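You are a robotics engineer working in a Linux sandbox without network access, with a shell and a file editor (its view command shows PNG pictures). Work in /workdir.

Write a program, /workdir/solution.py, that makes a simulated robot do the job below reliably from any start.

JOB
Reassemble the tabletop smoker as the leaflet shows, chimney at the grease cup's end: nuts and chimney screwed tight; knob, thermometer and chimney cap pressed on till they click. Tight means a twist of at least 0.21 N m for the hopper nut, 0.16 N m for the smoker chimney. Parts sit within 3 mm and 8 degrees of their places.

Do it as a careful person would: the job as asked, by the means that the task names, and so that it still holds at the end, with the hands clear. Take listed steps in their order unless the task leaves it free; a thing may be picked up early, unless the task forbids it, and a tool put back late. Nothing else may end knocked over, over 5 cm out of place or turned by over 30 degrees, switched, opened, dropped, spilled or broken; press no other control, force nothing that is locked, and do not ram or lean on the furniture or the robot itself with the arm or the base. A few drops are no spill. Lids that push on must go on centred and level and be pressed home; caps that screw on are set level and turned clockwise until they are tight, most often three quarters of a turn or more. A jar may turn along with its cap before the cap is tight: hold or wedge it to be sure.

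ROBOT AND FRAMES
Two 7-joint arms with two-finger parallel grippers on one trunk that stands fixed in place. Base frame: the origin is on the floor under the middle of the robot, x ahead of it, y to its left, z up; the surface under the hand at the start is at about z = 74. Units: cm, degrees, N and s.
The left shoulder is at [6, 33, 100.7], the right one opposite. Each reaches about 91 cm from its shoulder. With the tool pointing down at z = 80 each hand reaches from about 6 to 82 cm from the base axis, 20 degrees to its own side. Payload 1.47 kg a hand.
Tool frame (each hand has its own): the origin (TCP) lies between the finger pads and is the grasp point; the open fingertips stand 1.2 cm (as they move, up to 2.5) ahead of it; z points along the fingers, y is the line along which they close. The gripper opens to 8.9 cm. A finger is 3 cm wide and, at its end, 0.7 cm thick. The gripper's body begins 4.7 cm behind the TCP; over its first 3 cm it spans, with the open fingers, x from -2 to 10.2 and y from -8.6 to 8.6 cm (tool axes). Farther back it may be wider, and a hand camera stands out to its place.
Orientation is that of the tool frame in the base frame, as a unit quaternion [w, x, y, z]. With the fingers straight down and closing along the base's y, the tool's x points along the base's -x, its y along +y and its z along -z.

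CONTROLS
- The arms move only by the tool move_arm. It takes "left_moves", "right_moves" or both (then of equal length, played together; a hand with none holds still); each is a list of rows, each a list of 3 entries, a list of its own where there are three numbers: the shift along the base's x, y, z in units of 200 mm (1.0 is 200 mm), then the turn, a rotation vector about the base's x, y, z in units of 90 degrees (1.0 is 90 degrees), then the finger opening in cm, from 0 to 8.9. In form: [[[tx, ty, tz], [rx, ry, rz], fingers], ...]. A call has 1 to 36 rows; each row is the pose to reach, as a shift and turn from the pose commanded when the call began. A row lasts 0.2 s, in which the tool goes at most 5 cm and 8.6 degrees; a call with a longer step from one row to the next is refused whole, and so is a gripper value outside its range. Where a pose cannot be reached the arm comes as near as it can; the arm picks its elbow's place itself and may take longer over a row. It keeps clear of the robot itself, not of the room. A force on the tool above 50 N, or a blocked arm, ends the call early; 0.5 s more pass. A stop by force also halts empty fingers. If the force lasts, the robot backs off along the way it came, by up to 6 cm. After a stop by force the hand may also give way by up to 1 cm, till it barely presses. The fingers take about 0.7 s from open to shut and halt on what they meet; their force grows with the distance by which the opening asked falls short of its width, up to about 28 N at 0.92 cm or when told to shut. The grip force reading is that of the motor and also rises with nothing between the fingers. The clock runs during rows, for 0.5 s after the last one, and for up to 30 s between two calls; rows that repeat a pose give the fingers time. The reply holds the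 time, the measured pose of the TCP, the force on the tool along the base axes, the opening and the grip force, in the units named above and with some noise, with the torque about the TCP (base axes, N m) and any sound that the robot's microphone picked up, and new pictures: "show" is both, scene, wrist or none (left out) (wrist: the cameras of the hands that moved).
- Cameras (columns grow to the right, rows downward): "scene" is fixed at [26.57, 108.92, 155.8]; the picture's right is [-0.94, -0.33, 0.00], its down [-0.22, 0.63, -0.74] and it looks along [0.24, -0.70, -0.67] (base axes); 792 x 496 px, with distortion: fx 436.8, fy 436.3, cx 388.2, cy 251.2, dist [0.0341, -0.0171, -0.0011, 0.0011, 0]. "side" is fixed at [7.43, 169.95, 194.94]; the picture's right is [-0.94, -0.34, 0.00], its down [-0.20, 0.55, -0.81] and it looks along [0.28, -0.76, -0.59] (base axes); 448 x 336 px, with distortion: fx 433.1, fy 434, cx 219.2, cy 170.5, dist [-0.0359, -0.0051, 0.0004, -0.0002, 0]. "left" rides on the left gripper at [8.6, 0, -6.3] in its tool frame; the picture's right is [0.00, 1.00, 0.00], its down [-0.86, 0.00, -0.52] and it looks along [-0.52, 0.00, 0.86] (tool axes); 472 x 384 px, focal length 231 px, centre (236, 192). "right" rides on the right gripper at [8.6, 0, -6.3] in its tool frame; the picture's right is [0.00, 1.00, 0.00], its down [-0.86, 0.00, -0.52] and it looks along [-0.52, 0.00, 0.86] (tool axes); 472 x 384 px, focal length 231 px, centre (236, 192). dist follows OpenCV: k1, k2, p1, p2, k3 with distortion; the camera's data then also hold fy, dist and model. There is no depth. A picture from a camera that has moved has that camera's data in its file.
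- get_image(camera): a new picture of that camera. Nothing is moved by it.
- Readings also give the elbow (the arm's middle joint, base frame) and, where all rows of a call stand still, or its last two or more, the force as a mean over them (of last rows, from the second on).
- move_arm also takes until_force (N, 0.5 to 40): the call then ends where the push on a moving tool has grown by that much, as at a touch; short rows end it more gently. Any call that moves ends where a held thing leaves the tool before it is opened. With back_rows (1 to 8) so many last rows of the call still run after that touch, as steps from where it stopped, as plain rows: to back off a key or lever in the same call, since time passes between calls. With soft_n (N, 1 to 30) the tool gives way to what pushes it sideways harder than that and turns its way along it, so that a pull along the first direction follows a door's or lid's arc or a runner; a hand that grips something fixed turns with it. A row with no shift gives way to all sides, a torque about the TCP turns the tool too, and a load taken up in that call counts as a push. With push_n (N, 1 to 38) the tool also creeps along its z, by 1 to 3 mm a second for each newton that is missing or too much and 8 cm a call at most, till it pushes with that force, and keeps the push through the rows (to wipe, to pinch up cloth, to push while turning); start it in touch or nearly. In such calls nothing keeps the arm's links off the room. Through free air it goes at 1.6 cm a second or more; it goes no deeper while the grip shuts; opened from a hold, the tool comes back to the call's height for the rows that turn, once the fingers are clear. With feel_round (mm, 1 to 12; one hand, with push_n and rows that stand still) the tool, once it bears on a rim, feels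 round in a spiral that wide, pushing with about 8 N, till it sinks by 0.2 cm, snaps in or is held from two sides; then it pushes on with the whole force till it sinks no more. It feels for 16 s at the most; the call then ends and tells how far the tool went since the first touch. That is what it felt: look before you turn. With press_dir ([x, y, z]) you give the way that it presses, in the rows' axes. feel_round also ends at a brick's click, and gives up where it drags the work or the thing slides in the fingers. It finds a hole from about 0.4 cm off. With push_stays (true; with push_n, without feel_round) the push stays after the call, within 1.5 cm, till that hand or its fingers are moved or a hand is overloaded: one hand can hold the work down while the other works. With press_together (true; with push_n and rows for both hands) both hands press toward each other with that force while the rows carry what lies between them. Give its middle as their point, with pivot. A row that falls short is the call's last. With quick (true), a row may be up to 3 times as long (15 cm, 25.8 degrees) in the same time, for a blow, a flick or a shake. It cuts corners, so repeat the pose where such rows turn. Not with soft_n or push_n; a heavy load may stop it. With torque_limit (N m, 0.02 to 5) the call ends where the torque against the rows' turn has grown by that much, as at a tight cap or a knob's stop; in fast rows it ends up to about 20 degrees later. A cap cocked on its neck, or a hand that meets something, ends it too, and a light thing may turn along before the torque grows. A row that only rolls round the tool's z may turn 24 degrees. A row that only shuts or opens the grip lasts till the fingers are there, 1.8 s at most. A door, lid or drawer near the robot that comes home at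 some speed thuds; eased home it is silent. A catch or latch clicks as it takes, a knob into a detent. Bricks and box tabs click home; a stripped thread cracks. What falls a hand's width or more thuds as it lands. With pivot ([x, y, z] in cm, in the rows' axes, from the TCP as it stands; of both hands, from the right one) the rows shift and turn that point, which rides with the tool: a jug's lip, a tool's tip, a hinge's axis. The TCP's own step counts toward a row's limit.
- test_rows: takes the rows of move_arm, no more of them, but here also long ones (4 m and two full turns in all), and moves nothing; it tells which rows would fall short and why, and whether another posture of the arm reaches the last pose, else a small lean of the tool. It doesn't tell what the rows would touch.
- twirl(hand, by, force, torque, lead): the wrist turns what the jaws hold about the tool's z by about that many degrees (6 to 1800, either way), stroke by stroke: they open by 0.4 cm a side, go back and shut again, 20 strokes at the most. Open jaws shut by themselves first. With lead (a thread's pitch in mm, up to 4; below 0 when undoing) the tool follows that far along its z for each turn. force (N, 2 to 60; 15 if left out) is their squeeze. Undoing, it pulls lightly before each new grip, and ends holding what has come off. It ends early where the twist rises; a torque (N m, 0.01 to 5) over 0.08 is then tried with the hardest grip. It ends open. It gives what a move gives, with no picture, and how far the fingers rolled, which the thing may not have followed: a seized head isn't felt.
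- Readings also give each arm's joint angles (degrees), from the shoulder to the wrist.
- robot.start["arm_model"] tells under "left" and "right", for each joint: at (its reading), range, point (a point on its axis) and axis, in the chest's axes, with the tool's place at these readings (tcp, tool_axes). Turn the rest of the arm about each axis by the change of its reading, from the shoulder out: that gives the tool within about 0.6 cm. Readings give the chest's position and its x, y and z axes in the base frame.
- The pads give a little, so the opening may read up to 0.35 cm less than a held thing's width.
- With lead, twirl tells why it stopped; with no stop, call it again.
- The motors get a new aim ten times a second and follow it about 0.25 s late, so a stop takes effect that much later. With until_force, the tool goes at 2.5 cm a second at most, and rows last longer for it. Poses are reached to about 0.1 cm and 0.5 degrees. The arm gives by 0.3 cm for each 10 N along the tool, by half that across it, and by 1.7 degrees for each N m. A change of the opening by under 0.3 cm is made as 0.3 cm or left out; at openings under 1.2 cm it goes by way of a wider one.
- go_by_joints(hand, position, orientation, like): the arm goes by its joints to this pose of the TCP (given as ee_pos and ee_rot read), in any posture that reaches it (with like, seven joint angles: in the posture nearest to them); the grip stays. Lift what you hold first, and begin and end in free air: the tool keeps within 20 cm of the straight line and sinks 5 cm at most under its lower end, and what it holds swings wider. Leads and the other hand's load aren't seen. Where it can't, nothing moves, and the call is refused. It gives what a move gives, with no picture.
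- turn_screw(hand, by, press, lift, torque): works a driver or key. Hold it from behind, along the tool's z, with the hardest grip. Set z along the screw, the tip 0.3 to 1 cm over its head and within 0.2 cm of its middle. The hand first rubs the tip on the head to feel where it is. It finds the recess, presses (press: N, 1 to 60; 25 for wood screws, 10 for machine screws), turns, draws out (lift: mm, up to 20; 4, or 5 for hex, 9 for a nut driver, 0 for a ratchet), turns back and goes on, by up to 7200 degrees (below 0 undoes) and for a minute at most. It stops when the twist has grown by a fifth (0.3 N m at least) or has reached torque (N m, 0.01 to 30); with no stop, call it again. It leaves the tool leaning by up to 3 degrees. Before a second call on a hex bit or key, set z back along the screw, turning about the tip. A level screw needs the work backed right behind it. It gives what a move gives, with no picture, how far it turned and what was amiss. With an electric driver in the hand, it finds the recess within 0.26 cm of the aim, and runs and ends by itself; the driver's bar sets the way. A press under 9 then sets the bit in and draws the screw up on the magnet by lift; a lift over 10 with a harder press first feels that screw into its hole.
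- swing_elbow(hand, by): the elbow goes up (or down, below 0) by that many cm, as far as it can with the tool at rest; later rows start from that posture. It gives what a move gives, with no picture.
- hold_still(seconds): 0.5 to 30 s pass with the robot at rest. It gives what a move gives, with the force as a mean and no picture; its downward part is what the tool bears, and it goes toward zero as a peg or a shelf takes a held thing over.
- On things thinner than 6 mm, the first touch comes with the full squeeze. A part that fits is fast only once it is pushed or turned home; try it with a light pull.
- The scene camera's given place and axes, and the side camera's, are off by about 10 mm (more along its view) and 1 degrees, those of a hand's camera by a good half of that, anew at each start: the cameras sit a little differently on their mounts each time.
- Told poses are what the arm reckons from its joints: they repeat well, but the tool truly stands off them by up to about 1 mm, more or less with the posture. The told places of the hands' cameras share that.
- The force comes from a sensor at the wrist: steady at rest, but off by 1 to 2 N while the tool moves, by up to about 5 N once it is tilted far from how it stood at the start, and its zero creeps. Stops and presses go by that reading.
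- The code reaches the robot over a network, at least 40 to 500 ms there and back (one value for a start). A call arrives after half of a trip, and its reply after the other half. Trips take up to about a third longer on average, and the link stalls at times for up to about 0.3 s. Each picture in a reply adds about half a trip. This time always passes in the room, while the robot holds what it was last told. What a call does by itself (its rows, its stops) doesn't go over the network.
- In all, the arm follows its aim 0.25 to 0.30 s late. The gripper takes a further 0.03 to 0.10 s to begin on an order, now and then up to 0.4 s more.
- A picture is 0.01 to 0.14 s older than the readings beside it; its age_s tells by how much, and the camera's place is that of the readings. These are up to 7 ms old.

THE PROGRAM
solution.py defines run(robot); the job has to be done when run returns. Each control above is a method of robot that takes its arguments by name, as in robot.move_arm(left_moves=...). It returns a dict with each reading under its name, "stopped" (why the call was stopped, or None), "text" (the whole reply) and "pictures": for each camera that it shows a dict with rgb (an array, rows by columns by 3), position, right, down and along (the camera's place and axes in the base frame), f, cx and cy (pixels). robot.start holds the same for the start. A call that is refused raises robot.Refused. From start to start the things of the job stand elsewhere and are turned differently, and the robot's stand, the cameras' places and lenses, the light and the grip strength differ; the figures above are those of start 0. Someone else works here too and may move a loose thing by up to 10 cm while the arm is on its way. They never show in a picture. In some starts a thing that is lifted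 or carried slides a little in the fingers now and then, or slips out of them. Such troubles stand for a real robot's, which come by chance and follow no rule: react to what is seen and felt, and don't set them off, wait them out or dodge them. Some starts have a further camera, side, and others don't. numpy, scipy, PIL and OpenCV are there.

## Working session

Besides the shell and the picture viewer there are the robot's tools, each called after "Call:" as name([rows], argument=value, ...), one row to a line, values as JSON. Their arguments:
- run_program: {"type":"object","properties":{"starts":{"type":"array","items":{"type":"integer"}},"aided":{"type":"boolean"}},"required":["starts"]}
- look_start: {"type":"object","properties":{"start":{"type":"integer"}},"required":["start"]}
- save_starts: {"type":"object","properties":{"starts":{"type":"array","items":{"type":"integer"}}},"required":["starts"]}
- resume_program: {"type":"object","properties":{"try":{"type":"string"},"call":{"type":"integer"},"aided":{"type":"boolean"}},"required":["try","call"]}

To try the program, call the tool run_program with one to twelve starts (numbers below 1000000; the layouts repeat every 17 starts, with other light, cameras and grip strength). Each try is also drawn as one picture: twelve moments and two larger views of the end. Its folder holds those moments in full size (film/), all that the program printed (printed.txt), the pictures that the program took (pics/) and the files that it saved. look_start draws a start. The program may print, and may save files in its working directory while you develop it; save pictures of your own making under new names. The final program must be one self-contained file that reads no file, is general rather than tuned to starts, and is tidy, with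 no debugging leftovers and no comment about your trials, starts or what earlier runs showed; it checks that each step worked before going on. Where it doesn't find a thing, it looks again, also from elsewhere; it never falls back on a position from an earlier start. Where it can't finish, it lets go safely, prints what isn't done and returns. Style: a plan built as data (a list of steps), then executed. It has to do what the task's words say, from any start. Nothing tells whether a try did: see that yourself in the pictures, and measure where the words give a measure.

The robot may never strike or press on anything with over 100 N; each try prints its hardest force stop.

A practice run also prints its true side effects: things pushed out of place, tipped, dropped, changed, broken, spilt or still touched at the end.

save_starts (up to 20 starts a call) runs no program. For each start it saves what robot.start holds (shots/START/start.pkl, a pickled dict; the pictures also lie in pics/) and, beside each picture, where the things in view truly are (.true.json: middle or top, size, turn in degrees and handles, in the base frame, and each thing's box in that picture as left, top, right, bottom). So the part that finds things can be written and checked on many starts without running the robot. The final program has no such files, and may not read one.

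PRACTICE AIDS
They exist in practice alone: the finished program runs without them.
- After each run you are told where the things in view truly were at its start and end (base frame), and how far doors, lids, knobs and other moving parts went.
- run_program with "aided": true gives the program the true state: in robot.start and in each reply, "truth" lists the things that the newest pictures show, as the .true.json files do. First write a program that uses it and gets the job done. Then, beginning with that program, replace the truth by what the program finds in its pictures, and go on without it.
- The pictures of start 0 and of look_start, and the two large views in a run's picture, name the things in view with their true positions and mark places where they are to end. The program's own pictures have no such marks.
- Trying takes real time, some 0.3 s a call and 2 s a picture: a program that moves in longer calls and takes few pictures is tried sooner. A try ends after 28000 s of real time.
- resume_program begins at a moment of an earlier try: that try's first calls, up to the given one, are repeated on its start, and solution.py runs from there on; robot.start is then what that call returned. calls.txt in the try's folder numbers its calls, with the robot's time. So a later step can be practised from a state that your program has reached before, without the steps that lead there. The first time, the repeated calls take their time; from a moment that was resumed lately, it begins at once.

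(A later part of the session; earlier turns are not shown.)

```bash
cd /workdir; ls -la --time-style=full-iso runs/009*/solution.py runs/009*/log.txt| cut -c30-; cut -c1-330 runs/009_start1/log.txt | head -8
```

```text
 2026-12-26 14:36:26.273233331 +0000 runs/009_start1/log.txt
 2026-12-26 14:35:19.664014720 +0000 runs/009_start1/solution.py
 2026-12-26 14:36:23.513233230 +0000 runs/009_start2/log.txt
 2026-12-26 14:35:20.473449442 +0000 runs/009_start2/solution.py
 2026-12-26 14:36:20.865233133 +0000 runs/009_start3/log.txt
 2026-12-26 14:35:20.400505476 +0000 runs/009_start3/solution.py
 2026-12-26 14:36:20.085233105 +0000 runs/009_start4/log.txt
 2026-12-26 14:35:20.324320421 +0000 runs/009_start4/solution.py
1 [3] move_arm {'left_moves': 7, 'quick': True} time_s: 3.0 | ee_pos: [38.05, 49.97, 110.03] | wrist_force: [0.1, 0.0, 0.1] | wrist_torque: [0.0, 0.01, 0.0] | opening: 8.89 | gripper_force: 0.0 | joint angles: [24.1, -30.5, -38.2, 116.1, -18.2, 88.7, -89.6]
2 [7] move_arm {'right_moves': 13, 'quick': True, 'show': 'wrist'} time_s: 6.4 | ee_pos: [38.35, -54.68, 97.57] | wrist_force: [0.0, -0.1, -0.4] | mean force: [0.0, -0.36, -0.17] | wrist_torque: [0.04, -0.03, -0.01] | opening: 8.89 | gripper_force: 0.2 | joint angles: [41.8, -45.1, -73.4, 125.1, -17.3, 73.9, -89.1]
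3 [11] move_arm {'right_moves': 8, 'quick': True, 'show': 'wrist'} time_s: 8.9 | ee_pos: [35.17, -28.46, 99.13] | wrist_force: [-0.1, -0.1, 0.1] | mean force: [0.14, 0.69, 0.03] | wrist_torque: [0.01, -0.02, 0.0] | opening: 8.89 | gripper_force: 0.1 | joint angles: [19.5, -47.2, -10.3, 153.7, -6.4, 62.1, -5.9]
4 [15] move_arm {'right_moves': 10, 'quick': True, 'show': 'wrist'} time_s: 11.8 | ee_pos: [42.01, -6.95, 97.52] | wrist_force: [0.2, -0.1, 0.3] | mean force: [0.53, 0.55, 0.21] | wrist_torque: [-0.01, 0.01, 0.01] | opening: 8.89 | gripper_force: 0.1 | joint angles: [57.4, -15.1, -29.1, 135.1, 21.3, 47.4, -74.7]
5 [19] move_arm {'right_moves': 9, 'quick': True, 'show': 'wrist'} time_s: 14.5 | ee_pos: [57.83, 0.46, 98.73] | wrist_force: [-0.3, -0.2, 0.0] | mean force: [0.14, 0.27, 0.17] | wrist_torque: [0.02, -0.04, -0.01] | opening: 8.89 | gripper_force: 0.0 | joint angles: [56.2, 8.1, -22.8, 122.1, 16.4, 11.6, -15.5]
6 [22] move_arm {'right_moves': 13, 'quick': True, 'show': 'wrist'} time_s: 18.0 | ee_pos: [57.96, -11.53, 96.89] | wrist_force: [-0.2, 0.3, -0.2] | mean force: [-0.02, 0.11, 0.01] | wrist_torque: [-0.05, -0.03, 0.0] | opening: 8.89 | gripper_force: 0.0 | joint angles: [84.0, 24.1, -56.9, 105.5, -18.9, 56.0, 90.7]
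7 [26] move_arm {'right_moves': 9, 'quick': True, 'show': 'wrist'} time_s: 20.8 | ee_pos: [66.06, -28.03, 96.52] | wrist_force: [0.2, 0.3, -0.1] | mean force: [0.21, 0.31, 0.1] | wrist_torque: [-0.04, 0.0, -0.03] | opening: 8.89 | gripper_force: 0.0 | joint angles: [36.0, 8.3, -31.5, 129.8, -2.0, 0.2, 8.3]
8 [29] move_arm {'right_moves': 7, 'quick': True, 'show': 'wrist'} time_s: 23.1 | ee_pos: [64.09, -49.71, 96.54] | wrist_force: [0.1, -0.1, 0.2] | mean force: [-0.06, -0.37, 0.24] | wrist_torque: [0.02, 0.03, 0.01] | opening: 8.89 | gripper_force: 0.1 | joint angles: [-7.6, 7.8, -4.7, 126.6, 40.0, 3.3, -41.2]
```

```bash
cd /workdir && ls && ls src dev tools runs | head -100 && cat src/00_head.py src/10_mesh.py src/30_arm.py
```

```text
dev
pics
runs
shots
solution.py
src
start0
tools
v
dev:
cal.pkl
e1.py
lib0.py
log.py
m_parts.py
m_smoker.py
t.py

runs:
002_start0
003_start0
004_start0
005_start0
006_start0
006_start8
007_start0
008_start0
008_start17
009_start1
009_start2
009_start3
009_start4

src:
00_head.py
10_mesh.py
30_arm.py

tools:
cal.py
meas.py
mont.py
pfit.py
"""Reassemble the tabletop smoker with two arms and their wrist cameras.

Lengths are in cm, angles in degrees, poses are 4 x 4 matrices in the base frame.
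"""
import cv2
import numpy as np
from scipy import fft
from scipy.optimize import least_squares
from scipy.spatial.transform import Rotation

UP = np.array([0.0, 0.0, 1.0])


class Trouble(Exception):
    """A step did not come out as it should."""


# ---------------------------------------------------------------- poses

def turn(vector):
    """Rotation matrix of a rotation vector."""
    return cv2.Rodrigues(np.radians(np.asarray(vector, float)))[0]


def turn_vector(matrix):
    return Rotation.from_matrix(matrix).as_rotvec(degrees=True)


def frame(position, axes=None):
    matrix = np.eye(4)
    matrix[:3, 3] = position
    if axes is not None:
        matrix[:3, :3] = axes
    return matrix


def at(x=0.0, y=0.0, z=0.0, yaw=0.0):
    return frame([x, y, z], turn([0, 0, yaw]))


def inverse(pose):
    return frame(-pose[:3, :3].T @ pose[:3, 3], pose[:3, :3].T)


def carry(pose, points):
    return np.asarray(points, float) @ pose[:3, :3].T + pose[:3, 3]


def shifted(pose, shift):
    return frame(pose[:3, 3] + shift, pose[:3, :3])


def nudged(pose, change):
    """The pose shifted by change[:3] and turned about its origin by change[3:]."""
    return frame(pose[:3, 3] + change[:3], turn(change[3:]) @ pose[:3, :3])


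def bearing(vector):
    return float(np.degrees(np.arctan2(vector[1], vector[0])))


def yaw_of(pose):
    return bearing(pose[:3, 0])


def tilt_of(pose):
    return float(np.degrees(np.arccos(np.clip(pose[2, 2], -1, 1))))


def heading(angle):
    return np.array([np.cos(np.radians(angle)), np.sin(np.radians(angle)), 0.0])


def wrap(angle, period=360.0):
    return (angle + period / 2) % period - period / 2


def length(vector):
    return float(np.linalg.norm(vector))


def unit(vectors):
    return vectors / (np.linalg.norm(vectors, axis=-1, keepdims=True) + 1e-12)


# ---------------------------------------------------------------- solids

def outline(z, width, depth, radius=0.0):
    """A level rectangle with rounded corners."""
    corners = np.array([[1, 1], [-1, 1], [-1, -1], [1, -1]]) * [width / 2 - radius, depth / 2 - radius]
    steps = np.linspace(0, 90, 6) if radius else [0]
    return np.array([[x, y, z] + radius * heading(90 * k + a) for k, (x, y) in enumerate(corners) for a in steps])


def loft(colour, rings, place=None):
    """A skin over rings that follow one another; a ring shrunk to a point closes it."""
    rings = np.array(rings)
    return [(colour, rings if place is None else carry(place, rings))]


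def capped(rings):
    return [np.broadcast_to(rings[0].mean(0), rings[0].shape), *rings,
            np.broadcast_to(rings[-1].mean(0), rings[-1].shape)]


def lathe(colour, profile, place=None, sides=24):
    """A solid of revolution from (radius, z) pairs."""
    circle = np.array([heading(a) for a in np.arange(sides) * 360 / sides]) * (1 + 3.3 / sides ** 2)
    return loft(colour, [circle * radius + z * UP for radius, z in profile], place)


def rod(colour, radius, low, high, place=None):
    return lathe(colour, [(0, low), (radius, low), (radius, high), (0, high)], place, 24 if radius > 0.7 else 16)


def block(colour, width, depth, low, high, place=None, radius=0.0):
    return loft(colour, capped([outline(z, width, depth, radius) for z in (low, high)]), place)


def fence(colour, width, depth, wall, low, high, radius, place=None):
    """A rectangular wall, given by its outside."""
    inner = (width - 2 * wall, depth - 2 * wall, max(radius - wall, 0.05))
    return loft(colour, [outline(low, width, depth, radius), outline(high, width, depth, radius),
                         outline(high, *inner), outline(low, *inner)], place)


def pipe(colour, radius, path):
    """A round bar along a path in the x-z plane."""
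    path = np.array([[x, 0, z] for x, z in path], float)
    along = unit(np.gradient(path, axis=0))
    circle = np.array([heading(a)[:2] for a in np.arange(16) * 22.5]) * radius
    return loft(colour, [p + circle @ [np.cross([0, 1, 0], t), [0, 1, 0]] for p, t in zip(path, along)])


class Solid:
    """A triangle mesh that tells which of its edges a camera sees."""

    def __init__(self, skins):
        vertices, faces, colours, edges, count = [], [], [], [], 0
        for colour, rings in skins:
            levels, n = rings.shape[:2]
            index = count + np.arange(levels * n).reshape(levels, n)
            after = np.roll(index, -1, 1)
            quad = len(faces) + np.arange((levels - 1) * n).reshape(levels - 1, n)
            faces += np.stack([index[:-1], after[:-1], after[1:], index[1:]], -1).reshape(-1, 4).tolist()
            colours += [colour] * quad.size
            edges.append(np.stack([index[:-1], index[1:], quad, np.roll(quad, 1, 1)], -1).reshape(-1, 4))
            edges.append(np.stack([index[1:-1], after[1:-1], quad[:-1], quad[1:]], -1).reshape(-1, 4))
            vertices.append(rings.reshape(-1, 3))
            count += levels * n
        self.vertices = v = np.concatenate(vertices)
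        faces, edges = np.array(faces), np.concatenate(edges)
        self.normals = unit(np.cross(v[faces[:, 2]] - v[faces[:, 0]], v[faces[:, 3]] - v[faces[:, 1]]))
        self.edges = edges[np.linalg.norm(v[edges[:, 0]] - v[edges[:, 1]], axis=1) > 1e-4]
        self.sharp = (self.normals[self.edges[:, 2]] * self.normals[self.edges[:, 3]]).sum(1) < 0.87
        triangles = np.concatenate([faces[:, :3], faces[:, [0, 2, 3]]])
        corners = v[triangles]
        area = np.linalg.norm(np.cross(corners[:, 1] - corners[:, 0], corners[:, 2] - corners[:, 0]), axis=1) / 2
        self.triangles, self.areas = triangles[area > 1e-5], area[area > 1e-5]
        self.colours = np.array(colours * 2)[area > 1e-5]
        self.height = v[:, 2].max()
        self.radius = np.linalg.norm(v[:, :2], axis=1).max()

    def hides(self, eye, points, slack=0.12):
        """Which points lie behind this solid as seen from the eye (all in the solid's frame)."""
        a, b, c = (self.vertices[self.triangles] - eye).transpose(1, 0, 2)
        volume = (a * np.cross(b, c)).sum(1)
        sides = [(np.cross(p, q) * np.sign(volume)[:, None]).T.astype(np.float32) for p, q in ((a, b), (b, c), (c, a))]
        rays = points - eye
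        rays = (rays - slack * unit(rays)).astype(np.float32)
        u, v, w = (rays @ side for side in sides)
        return ((u > 0) & (v > 0) & (w > 0) & (u + v + w > np.abs(volume))).any(1)

    def contour(self, eye, spacing):
        """Points on the creases and silhouettes in view, as (first vertex, second vertex, share of the way)."""
        start, end = self.vertices[self.edges[:, 0]], self.vertices[self.edges[:, 1]]
        facing = [((eye - start) * self.normals[self.edges[:, k]]).sum(1) > 0 for k in (2, 3)]
        shown = (facing[0] != facing[1]) | (self.sharp & facing[0])
        ends = np.cumsum(np.linalg.norm(end - start, axis=1) * shown)
        marks = np.arange(spacing / 2, ends[-1], spacing)
        which = np.searchsorted(ends, marks)
        share = 1 - (ends[which] - marks) / np.linalg.norm(end - start, axis=1)[which]
        points = start[which] + share[:, None] * (end - start)[which]
        seen = ~self.hides(eye, points + 0.03 * unit(sum(self.normals[self.edges[which, k]] for k in (2, 3))))
        return self.edges[which[seen], 0], self.edges[which[seen], 1], share[seen]

    def outline_points(self, eye, spacing):
        first, second, share = self.contour(eye, spacing)
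        along = self.vertices[second] - self.vertices[first]
        return self.vertices[first] + share[:, None] * along, unit(along)

    def surface_points(self, count):
        """Evenly spread points on the surface, with their colours."""
        ends = np.cumsum(self.areas)
        k = np.arange(count) + 0.5
        which = np.searchsorted(ends, k / count * ends[-1])
        s, t = np.sqrt(k * 0.7548777 % 1)[:, None], (k * 0.5698403 % 1)[:, None]
        a, b, c = self.vertices[self.triangles[which]].transpose(1, 0, 2)
        return a * (1 - s) + b * s * (1 - t) + c * s * t, self.colours[which]


# ---------------------------------------------------------------- arms

FINGERS_DOWN = np.diag([-1.0, 1.0, -1.0])
CAMERA = frame([8.6, 0, -6.3], np.array([[0, 1, 0], [-0.855, 0, -0.5185], [-0.5185, 0, 0.855]]).T)
CAMERA_PITCH = 31.2
WIDE = 8.9


def tool_axes(roll, tilt=0.0):
    """The camera side faces away from the bearing `roll`; with a tilt the fingers point toward that bearing."""
    return turn([0, 0, roll]) @ turn([0, -tilt, 0]) @ FINGERS_DOWN


def lean_and_roll(pose):
    """The tool's orientation as a roll about the vertical, followed by a lean (a level rotation vector)."""
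    axis = np.cross(-UP, pose[:3, 2])
    lean = unit(axis) * np.degrees(np.arctan2(length(axis), -pose[2, 2]))
    return lean, bearing((turn(-lean) @ pose[:3, :3] @ FINGERS_DOWN)[:, 0])


class Arm:
    """One arm: keeps its commanded pose and turns lists of poses into rows."""

    def __init__(self, robot, side):
        self.robot, self.side = robot, side
        self.sign = 1 if side == "left" else -1
        self.shoulder = np.array(robot.start["chest position"]) + robot.start["arm_model"][side]["point"][0]
        self.opening = WIDE
        self.mount = np.eye(4)
        self.read(robot.start)
        self.resync()

    def read(self, reply):
        w, x, y, z = reply[self.side + "_ee_rot"]
        self.reply = reply
        self.pose = frame(reply[self.side + "_ee_pos"], Rotation.from_quat([x, y, z, w]).as_matrix())
        self.gap = reply[self.side + "_opening"]
        self.force = np.array(reply.get(self.side + "_mean force", reply[self.side + "_wrist_force"]), float)
        self.joints = reply[self.side + "_joint angles"]

    def resync(self):
        self.aim = self.pose
        near = bearing(self.pose[:3, 3] - self.shoulder) + 180 + self.sign * self.joints[6]
        self.roll = near + wrap(lean_and_roll(self.pose)[1] - near)

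    def roll_for(self, pose):
        """The unwrapped roll at which the last joint reaches this pose."""
        middle = bearing(pose[:3, 3] - self.shoulder) + 180
        return middle + wrap(lean_and_roll(pose)[1] - middle)

    def between(self, poses, step, angle, start=None):
        """Closely spaced (pose, roll) pairs through the poses."""
        last, last_roll = (self.aim, self.roll) if start is None else (start, self.roll_for(start))
        path = []
        for pose in poses:
            (lean0, roll0), (lean1, roll1) = lean_and_roll(last), lean_and_roll(pose)
            small = abs(wrap(roll1 - roll0)) < 12
            roll = last_roll + wrap(roll1 - roll0) if small else self.roll_for(pose)
            swing = length(lean1 - lean0) + abs(roll - last_roll)
            count = int(max(1, np.ceil(length(pose[:3, 3] - last[:3, 3]) / step), np.ceil(swing / angle)))
            for t in np.arange(1, count + 1) / count:
                now = last_roll + t * (roll - last_roll)
                axes = turn(lean0 + t * (lean1 - lean0)) @ tool_axes(now)
                path.append((frame(last[:3, 3] + t * (pose[:3, 3] - last[:3, 3]), axes), now))
            last, last_roll = pose, roll
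        return path

    def rows(self, poses):
        return {self.side + "_moves": [
            [((pose[:3, 3] - self.aim[:3, 3]) / 20).tolist(),
             (turn_vector(pose[:3, :3] @ self.aim[:3, :3].T) / 90).tolist(), float(self.opening)] for pose in poses]}

    def move(self, poses, opening=None, step=4.5, angle=8.0, rest=0, **options):
        """Go through the poses; tells whether the hand got to the last one."""
        if opening is not None:
            self.opening = float(np.clip(opening, 0, WIDE))
        path = self.between(poses, step, angle)
        path += path[-1:] * rest
        show = options.pop("show", None)
        while path:
            count = max(1, sum(np.cumprod([abs(roll - self.roll) < 150 for _, roll in path[:36]])))
            now, path = path[:count], path[count:]
            extra = {"show": show} if show and not path else {}
            self.read(self.robot.move_arm(**self.rows([pose for pose, _ in now]), **options, **extra))
            self.aim, self.roll = now[-1]
            if self.reply["stopped"] or "out of reach" in self.reply["text"]:
                self.resync()
                return False
        return True
```

```bash
cd /workdir && cat dev/e1.py dev/log.py dev/m_smoker.py dev/m_parts.py
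```

```text
def run(robot):
    arms={s:Arm(robot,s) for s in('left','right')}
    def camera_at(x,y,z,roll,pitch):
        return frame([x,y,z],tool_axes(roll,pitch-CAMERA_PITCH)@CAMERA[:3,:3])@inverse(CAMERA)
    L,R=arms['left'],arms['right']
    Q=dict(step=7,angle=15,quick=True)
    L.move([frame([38,50,110],tool_axes(100))],**Q)
    for x,y,z,roll,pitch in [(40,-50,107,250,5),(42,-26,107,200,20),(42,-2,107,270,5),(60,2,109,215,-8),(60,-14,107,130,-5),(68,-28,107,180,-12),(66,-50,107,170,-12)]:
        print(R.move([camera_at(x,y,z,roll,pitch)],rest=3,show='wrist',**Q),R.joints)
    R.move([frame([38,-50,110],tool_axes(220))],**Q)
    for x,y,z,roll,pitch in [(40,62,107,130,5),(42,38,107,160,20),(42,14,107,90,5),(60,6,109,145,-8),(60,22,107,230,-5),(68,32,107,180,-12),(66,58,107,200,-12)]:
        print(L.move([camera_at(x,y,z,roll,pitch)],rest=3,show='wrist',**Q),L.joints)


# ---- development only
import pickle as _pk, time as _time, sys as _sys
class _Log:
    def __init__(s,r):
        s._r=r; s.start=r.start; s.Refused=r.Refused; s._f=open('log.pkl','wb'); s._t=open('log.txt','w'); s._n=0; s._dump('start',{},r.start); s._t0=_time.time()
    def _dump(s,name,k,d):
        e=dict(d); e['pictures']={c:{**p,'rgb':cv2.imencode('.png',p['rgb'])[1]} for c,p in d.get('pictures',{}).items()}
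        _pk.dump((name,k,e),s._f); s._f.flush()
    def note(s,*a):
        s._t.write('# '+' '.join(str(x) for x in a)+'\n'); s._t.flush()
    def __getattr__(s,name):
        def call(**k):
            s._n+=1
            try: d=getattr(s._r,name)(**k)
            except s.Refused as e:
                s._t.write(f'{s._n} {name} REFUSED {e}\n'); _pk.dump((name,k,str(e)),s._f); raise
            s._dump(name,k,d)
            h=k.get('hand') or k.get('camera') or ('left' if 'left_moves' in k else 'right' if 'right_moves' in k else '')
            o='right' if h=='left' else 'left' if h else 'zzz'
            txt=' | '.join(l.replace(h+'_','') for l in d['text'].split('\n') if not l.startswith((o+'_',o+' joints','chest',h+' joints',h+'_elbow',h+'_ee_rot')))
            kk={a:(len(b) if a.endswith('moves') else b) for a,b in k.items()}
            s._t.write(f'{s._n} [{_time.time()-s._t0:.0f}] {name} {kk} {txt}\n'); s._t.flush()
            return d
        return call
_run=run
def run(robot):
    global LOG
    LOG=_Log(robot); c=_time.process_time()
    try: _run(LOG)
    finally: print('real %.0f cpu %.0f'%(_time.time()-LOG._t0,_time.process_time()-c))
from tools.pfit import *
def smoker(L=26.6,Wd=18.6,wall=.3,H=13.3,rad=1.2,fl=3.,lz=11.2,lw=.8,ll=22.,ez=9,ew=1.2,el=11.,rl=13,rw=11,rz=3.5,rt=.3,rr=3.2,ri=2.9,rh=3.6,
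           dx0=13.6,dx1=31.4,dw=20.4,dz=7.4,dlo=2.,mx=28.2,mw=5.4,md=5.8,mz=7.9,mt=.3,fx=28.2,fy=8.1,fw=6.4,fd=2.8,fz=7.9,kx=28.2,ky=-7.1,kr=.3,kz=8.6,
           sx=19.3,sy=9.,sr=.75,sz=13.8,tr=.4,tz=16.2,cx=-16.3,cr=2.65,ct=.3,cz=3.6,clo=1.,tw=5.6,t0=14.6,t1=24.2,blo=1.5,bx=4.5,bz=5.5,by=1.,bz2=6.3):
    s=fence('dark',L,Wd,wall,blo,H,rad)+block('brown',L-.1,Wd-.1,blo+.01,fl,radius=rad)
    for k in(1,-1):
        s+=block('steel',ll,lw,lz-.3,lz,at(0,k*(Wd/2-wall-lw/2)))+block('steel',ew,el,ez-.3,ez,at(k*(L/2-wall-ew/2)))
        s+=block('steel',rl,rt,fl,rz,at(0,k*(rw-rt)/2))
        for j in(1,-1): s+=block('steel',rt,1.4,fl,rz,at(j*(rl-rt)/2,k*(rw/2-rt-.7)))
        s+=block('dark',dx1-dx0,(dw-tw)/2,dlo,dz,at((dx0+dx1)/2,k*(dw+tw)/4))
        s+=lathe('steel',[(sr,dz),(sr,sz),(tr,sz),(tr,tz-.2),(tr-.15,tz),(0,tz)],at(sx,k*sy))
        s+=block('steel',.6,1.,dlo+1,bz,at(sx+k*bx))
        for j in(1,-1): s+=block('steel',.6,.45,bz,bz2,at(sx+k*bx,j*by))
    s+=block('dark',t0-dx0,tw,dlo,dz,at((dx0+t0)/2))+block('dark',dx1-t1,tw,dlo,dz,at((dx1+t1)/2))
    s+=lathe('brown',[(rr,fl),(rr,rh),(ri,rh),(ri,fl)])
    s+=fence('steel',mw,md,mt,dz,mz,.5,at(mx))+fence('steel',fw,fd,mt,dz,fz,.5,at(fx,fy))+rod('steel',kr,dz,kz,at(kx,ky))
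    s+=lathe('dark',[(0,clo),(cr,clo),(cr,cz),(cr-ct,cz),(cr-ct,clo+.3),(0,clo+.3)],at(cx))
    return s
import inspect
def defaults(f): return {k:float(v.default) for k,v in inspect.signature(f).parameters.items()}
if __name__=='__main__':
    def tri(obs):
        A=0;b=0
        for v,u,w in obs:
            d=unit(v.ray(u,w)); M=np.eye(3)-np.outer(d,d); A=A+M; b=b+M@v.T
        return np.linalg.solve(A,b)
    zs=np.arange(74,92,.05)
    top=[SM[i] for i in (0,1,6,7,8,9,12,13,14)]
    print('rim',sweep(top,[69.3,6.1],1.,zs),'ledge',sweep(top,[68.3,7.6],.7,zs),'eledge',sweep(top,[65.3,7.1],.8,zs),sweep(top,[65.3,31],.8,zs),'floor',sweep(top,[60.1,15],1.5,zs))
    dk=[SM[i] for i in (0,4,5,8,9,13,14)]+C[35:38]
    print('minus',sweep(dk,[53,-6.6],1,zs),'bear',sweep(dk,[60.1,-5],1.3,zs),'stud',sweep(dk,[69,-.5],.6,zs),'corner',sweep(dk,[70.3,-12.2],.6,zs))
    par,pose,ims=pfit(smoker,defaults(smoker),at(60.1,18.9,74,-90),[SM[13],SM[14],SM[3],B[29]],ranges=(.1,),fixed=defaults(smoker))
    mont(ims,2,'v/a.png')
from tools.pfit import *
from dev.m_smoker import defaults
def motor(w=4.6,d=5.,h=1.4,cw=2.8,cd=4.4,ch=4.2,yw=4.2,yd=2.4,ylo=1.6,yh=4.6):
    return block('steel',w,d,0,h,radius=.2)+block('dark',cw,cd,h,ch,radius=.15)+block('yellow',yw,yd,ylo,yh,radius=.45)
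def fan(w=5.6,d=2.,h=5.6): return block('dark',w,d,0,h,radius=.15)
def cup(r=2.2,h=4.8,t=.2,f=.3): return lathe('steel',[(0,0),(r,0),(r,h),(r-t,h),(r-t,f),(0,f)])
def pot(r=2.8,h=3.6,t=.25,f=.3): return cup(r,h,t,f)
def plate(r=2.45,t=.3,sr=.45,h=4.): return lathe('dark',[(0,0),(r,0),(r,t),(sr,t),(sr,h),(0,h)])
def cap(r=2.4,t=.2,z1=1.1,r1=.9,h=2.3): return lathe('dark',[(0,0),(r,0),(r,t),(r1,z1),(r1,h),(0,h)])
def baffle(w=12.,d=10.,h=4.8,t=.2,fl=3.8,ft=.3,fh=6.3):
    return block('steel',w,d,h-t,h)+block('steel',w,t,0,h-t,at(0,(d-t)/2))+block('steel',w,t,0,h-t,at(0,-(d-t)/2))+block('steel',fl,ft,h,fh)
def pan(w=25.3,d=15.6,h=.7,t=.2,f=.2,fl=5.,ft=.3,fh=1.9,rad=.8):
    return fence('steel',w,d,t,0,h,rad)+block('steel',w-.1,d-.1,0,f,radius=rad)+block('steel',fl,ft,f,fh)
def chimney(r=2.,h=7.2,t=.2,pr=.3,ph=9.3,hr=.55,hh=7.6):
    return lathe('steel',[(r-t,0),(r,0),(r,h),(r-t,h),(r-t,0)])+lathe('steel',[(hr,h-1),(hr,hh),(pr,hh),(pr,ph),(0,ph)])
def hood(w=26.6,d=18.6,h1=3.,h2=7.,d2=10.,cx=9.3,cr=2.55,ci=2.1,ch=8.,tx=-9.,tr=.9,th=7.3,hx=4.,hr=.6,hz=10.3,w2=26.6):
    s=loft('red',capped([outline(0,w,d),outline(h1,w,d),outline(h2,w2,d2)]))
    s+=lathe('steel',[(cr,h2),(cr,ch),(ci,ch),(ci,h2)],at(cx))+lathe('steel',[(tr,h2),(tr,th),(.3,th),(.3,h2)],at(tx))
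    s+=pipe('dark',hr,[(-hx,h2),(-hx,hz-1),(-hx+.3,hz-.3),(-hx+1,hz),(hx-1,hz),(hx-.3,hz-.3),(hx,hz-1),(hx,h2)])
    return s
def thermo(r=1.9,lo=2.4,h=3.2,sr=.25): return lathe('white',[(0,0),(sr,0),(sr,lo),(r,lo),(r,h),(0,h)])
def nut(r=1.42,h=1.3,ri=.42): return lathe('yellow',[(ri,0),(r,0),(r,h),(ri,h),(ri,0)])
def knob(r=1.48,h1=1.55,r2=1.3,h=1.8): return lathe('steel',[(0,0),(r,0),(r,h1),(r2,h),(0,h)])
def cover(w=11.2,d=9.2,lo=.5,h=.8,rad=1.8,kr=1.,kh=3.1,nr=.7,nh=2.): return block('red',w,d,lo,h,radius=rad)+lathe('dark',[(nr,h),(nr,nh),(kr,nh),(kr,kh),(0,kh)])
def guard(w=9.4,d=7.4,h=.3,t=.5,rad=.7,bw=.3,pitch=1.15,fl=3.,fh=2.4):
    s=fence('steel',w,d,t,0,h,rad)+block('steel',bw,fl,h,fh)
    for k in range(-3,4): s+=block('steel',bw,d-2*t,0,h,at(k*pitch))
    return s
def grate(w=12.6,d=17.5,h=.45,t=.5,rad=.7,bw=.4,pitch=1.5,fl=4.,fh=2.4):
    s=fence('dark',w,d,t,0,h,rad)+block('dark',bw,fl,h,fh)
    for k in range(-3,4): s+=block('dark',bw,d-2*t,0,h,at(k*pitch))
    return s
def hopper(w=11.,d=9.,h=9.1,rad=1.8,t=.35,z1=3.5,bw=7.4,bd=5.,ez=7.3,et=.3,ew=3.,el=10.8,hy=9.2,hr=.55,lz=6.5,lw=1.):
    s=loft('red',[outline(0,bw-.6,bd-.6,.3),outline(0,bw,bd,.6),outline(z1,w,d,rad),outline(h,w,d,rad),outline(h,w-2*t,d-2*t,rad-t),outline(lz,w-2*t,d-2*t,rad-t),outline(lz,w-2*lw,d-2*lw,rad-lw),outline(z1,w-2*lw,d-2*lw,rad-lw),outline(0,bw-.6,bd-.6,.3)])
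    for k in(1,-1): s+=block('red',ew,el-d/2,ez-et,ez,at(0,k*(el+d/2)/2))+lathe('wood',[(hr+.01,ez),(hr,ez+.02),(hr-.01,ez)],at(0,k*hy))
    return s
T=lambda S,t:[v for v in S if v.tag==t]
LY=turn([0,90,0])
JOBS=dict(motor=(motor,at(38.9,5.6,74,-162),[A[i] for i in(0,1,2,4,5)]),fan=(fan,at(34.5,31.6,74,-61),T(A,'fan')+[B[i] for i in (2,3,7)]),
 cup=(cup,at(43.5,14.3,74),[A[i] for i in(5,7,8,9,1)]),plate=(plate,at(37.4,24.5,74),[A[i] for i in(10,11,12)]+[B[1],B[2]]),cap=(cap,at(44,33,74),T(B,'cap')),pot=(pot,at(35.1,40.3,74),T(B,'pot')),
 baffle=(baffle,at(36.5,51.9,74,-176),T(B,'baffle')),pan=(pan,at(53,56.6,74,-86),T(B,'pan')),hood=(hood,at(87.6,59.6,74,59+180),T(B,'hood')),thermo=(thermo,at(78.8,9.5,74),T(B,'thermo')+[SM[i] for i in(10,13)]),
 nut=(nut,at(38.8,-26.6,74),T(C,'nuts')),knob=(knob,at(51.9,-45.6,74),T(C,'knob')),cover=(cover,at(40.2,-46.1,74,168),T(C,'cover')),guard=(guard,at(60.6,-43.6,74,112),T(C,'guard')),
 grate=(grate,at(78.4,-22.4,74,-89),T(C,'grate')),hopper=(hopper,at(55.1,-21.6,74,-97),T(C,'hopper')))
def job(name,size=230,ranges=(6,5,4,3,2,2,1.5,1.5),fixed=(),**kw):
    f,pose,vs=JOBS[name]; p=defaults(f); p.update(kw); print(name,end=' ')
    return pfit(f,p,pose,vs,ranges=ranges,size=size,spacing=.15,fixed=fixed)[2][:5]
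def pad(ims,n=5): return ims+[np.zeros((8,8,3),np.uint8)]*(n-len(ims))
if __name__=='__main__':
    print('cap',B[2].on(238,200,76),'thermo',[ (z,B[31].on(216,196,z).round(2),B[32].on(225,222,z).round(2)) for z in (76,77,78)])
    JOBS['cap']=(cap,at(*B[2].on(238,200,75.5)[:2],74),T(B,'cap'))
    ims=[]
    for n in ('motor','fan','cup','plate','cap','pot','nut','knob','cover','guard'): ims+=pad(job(n,190))
    mont(ims,10,'v/a.png')
```

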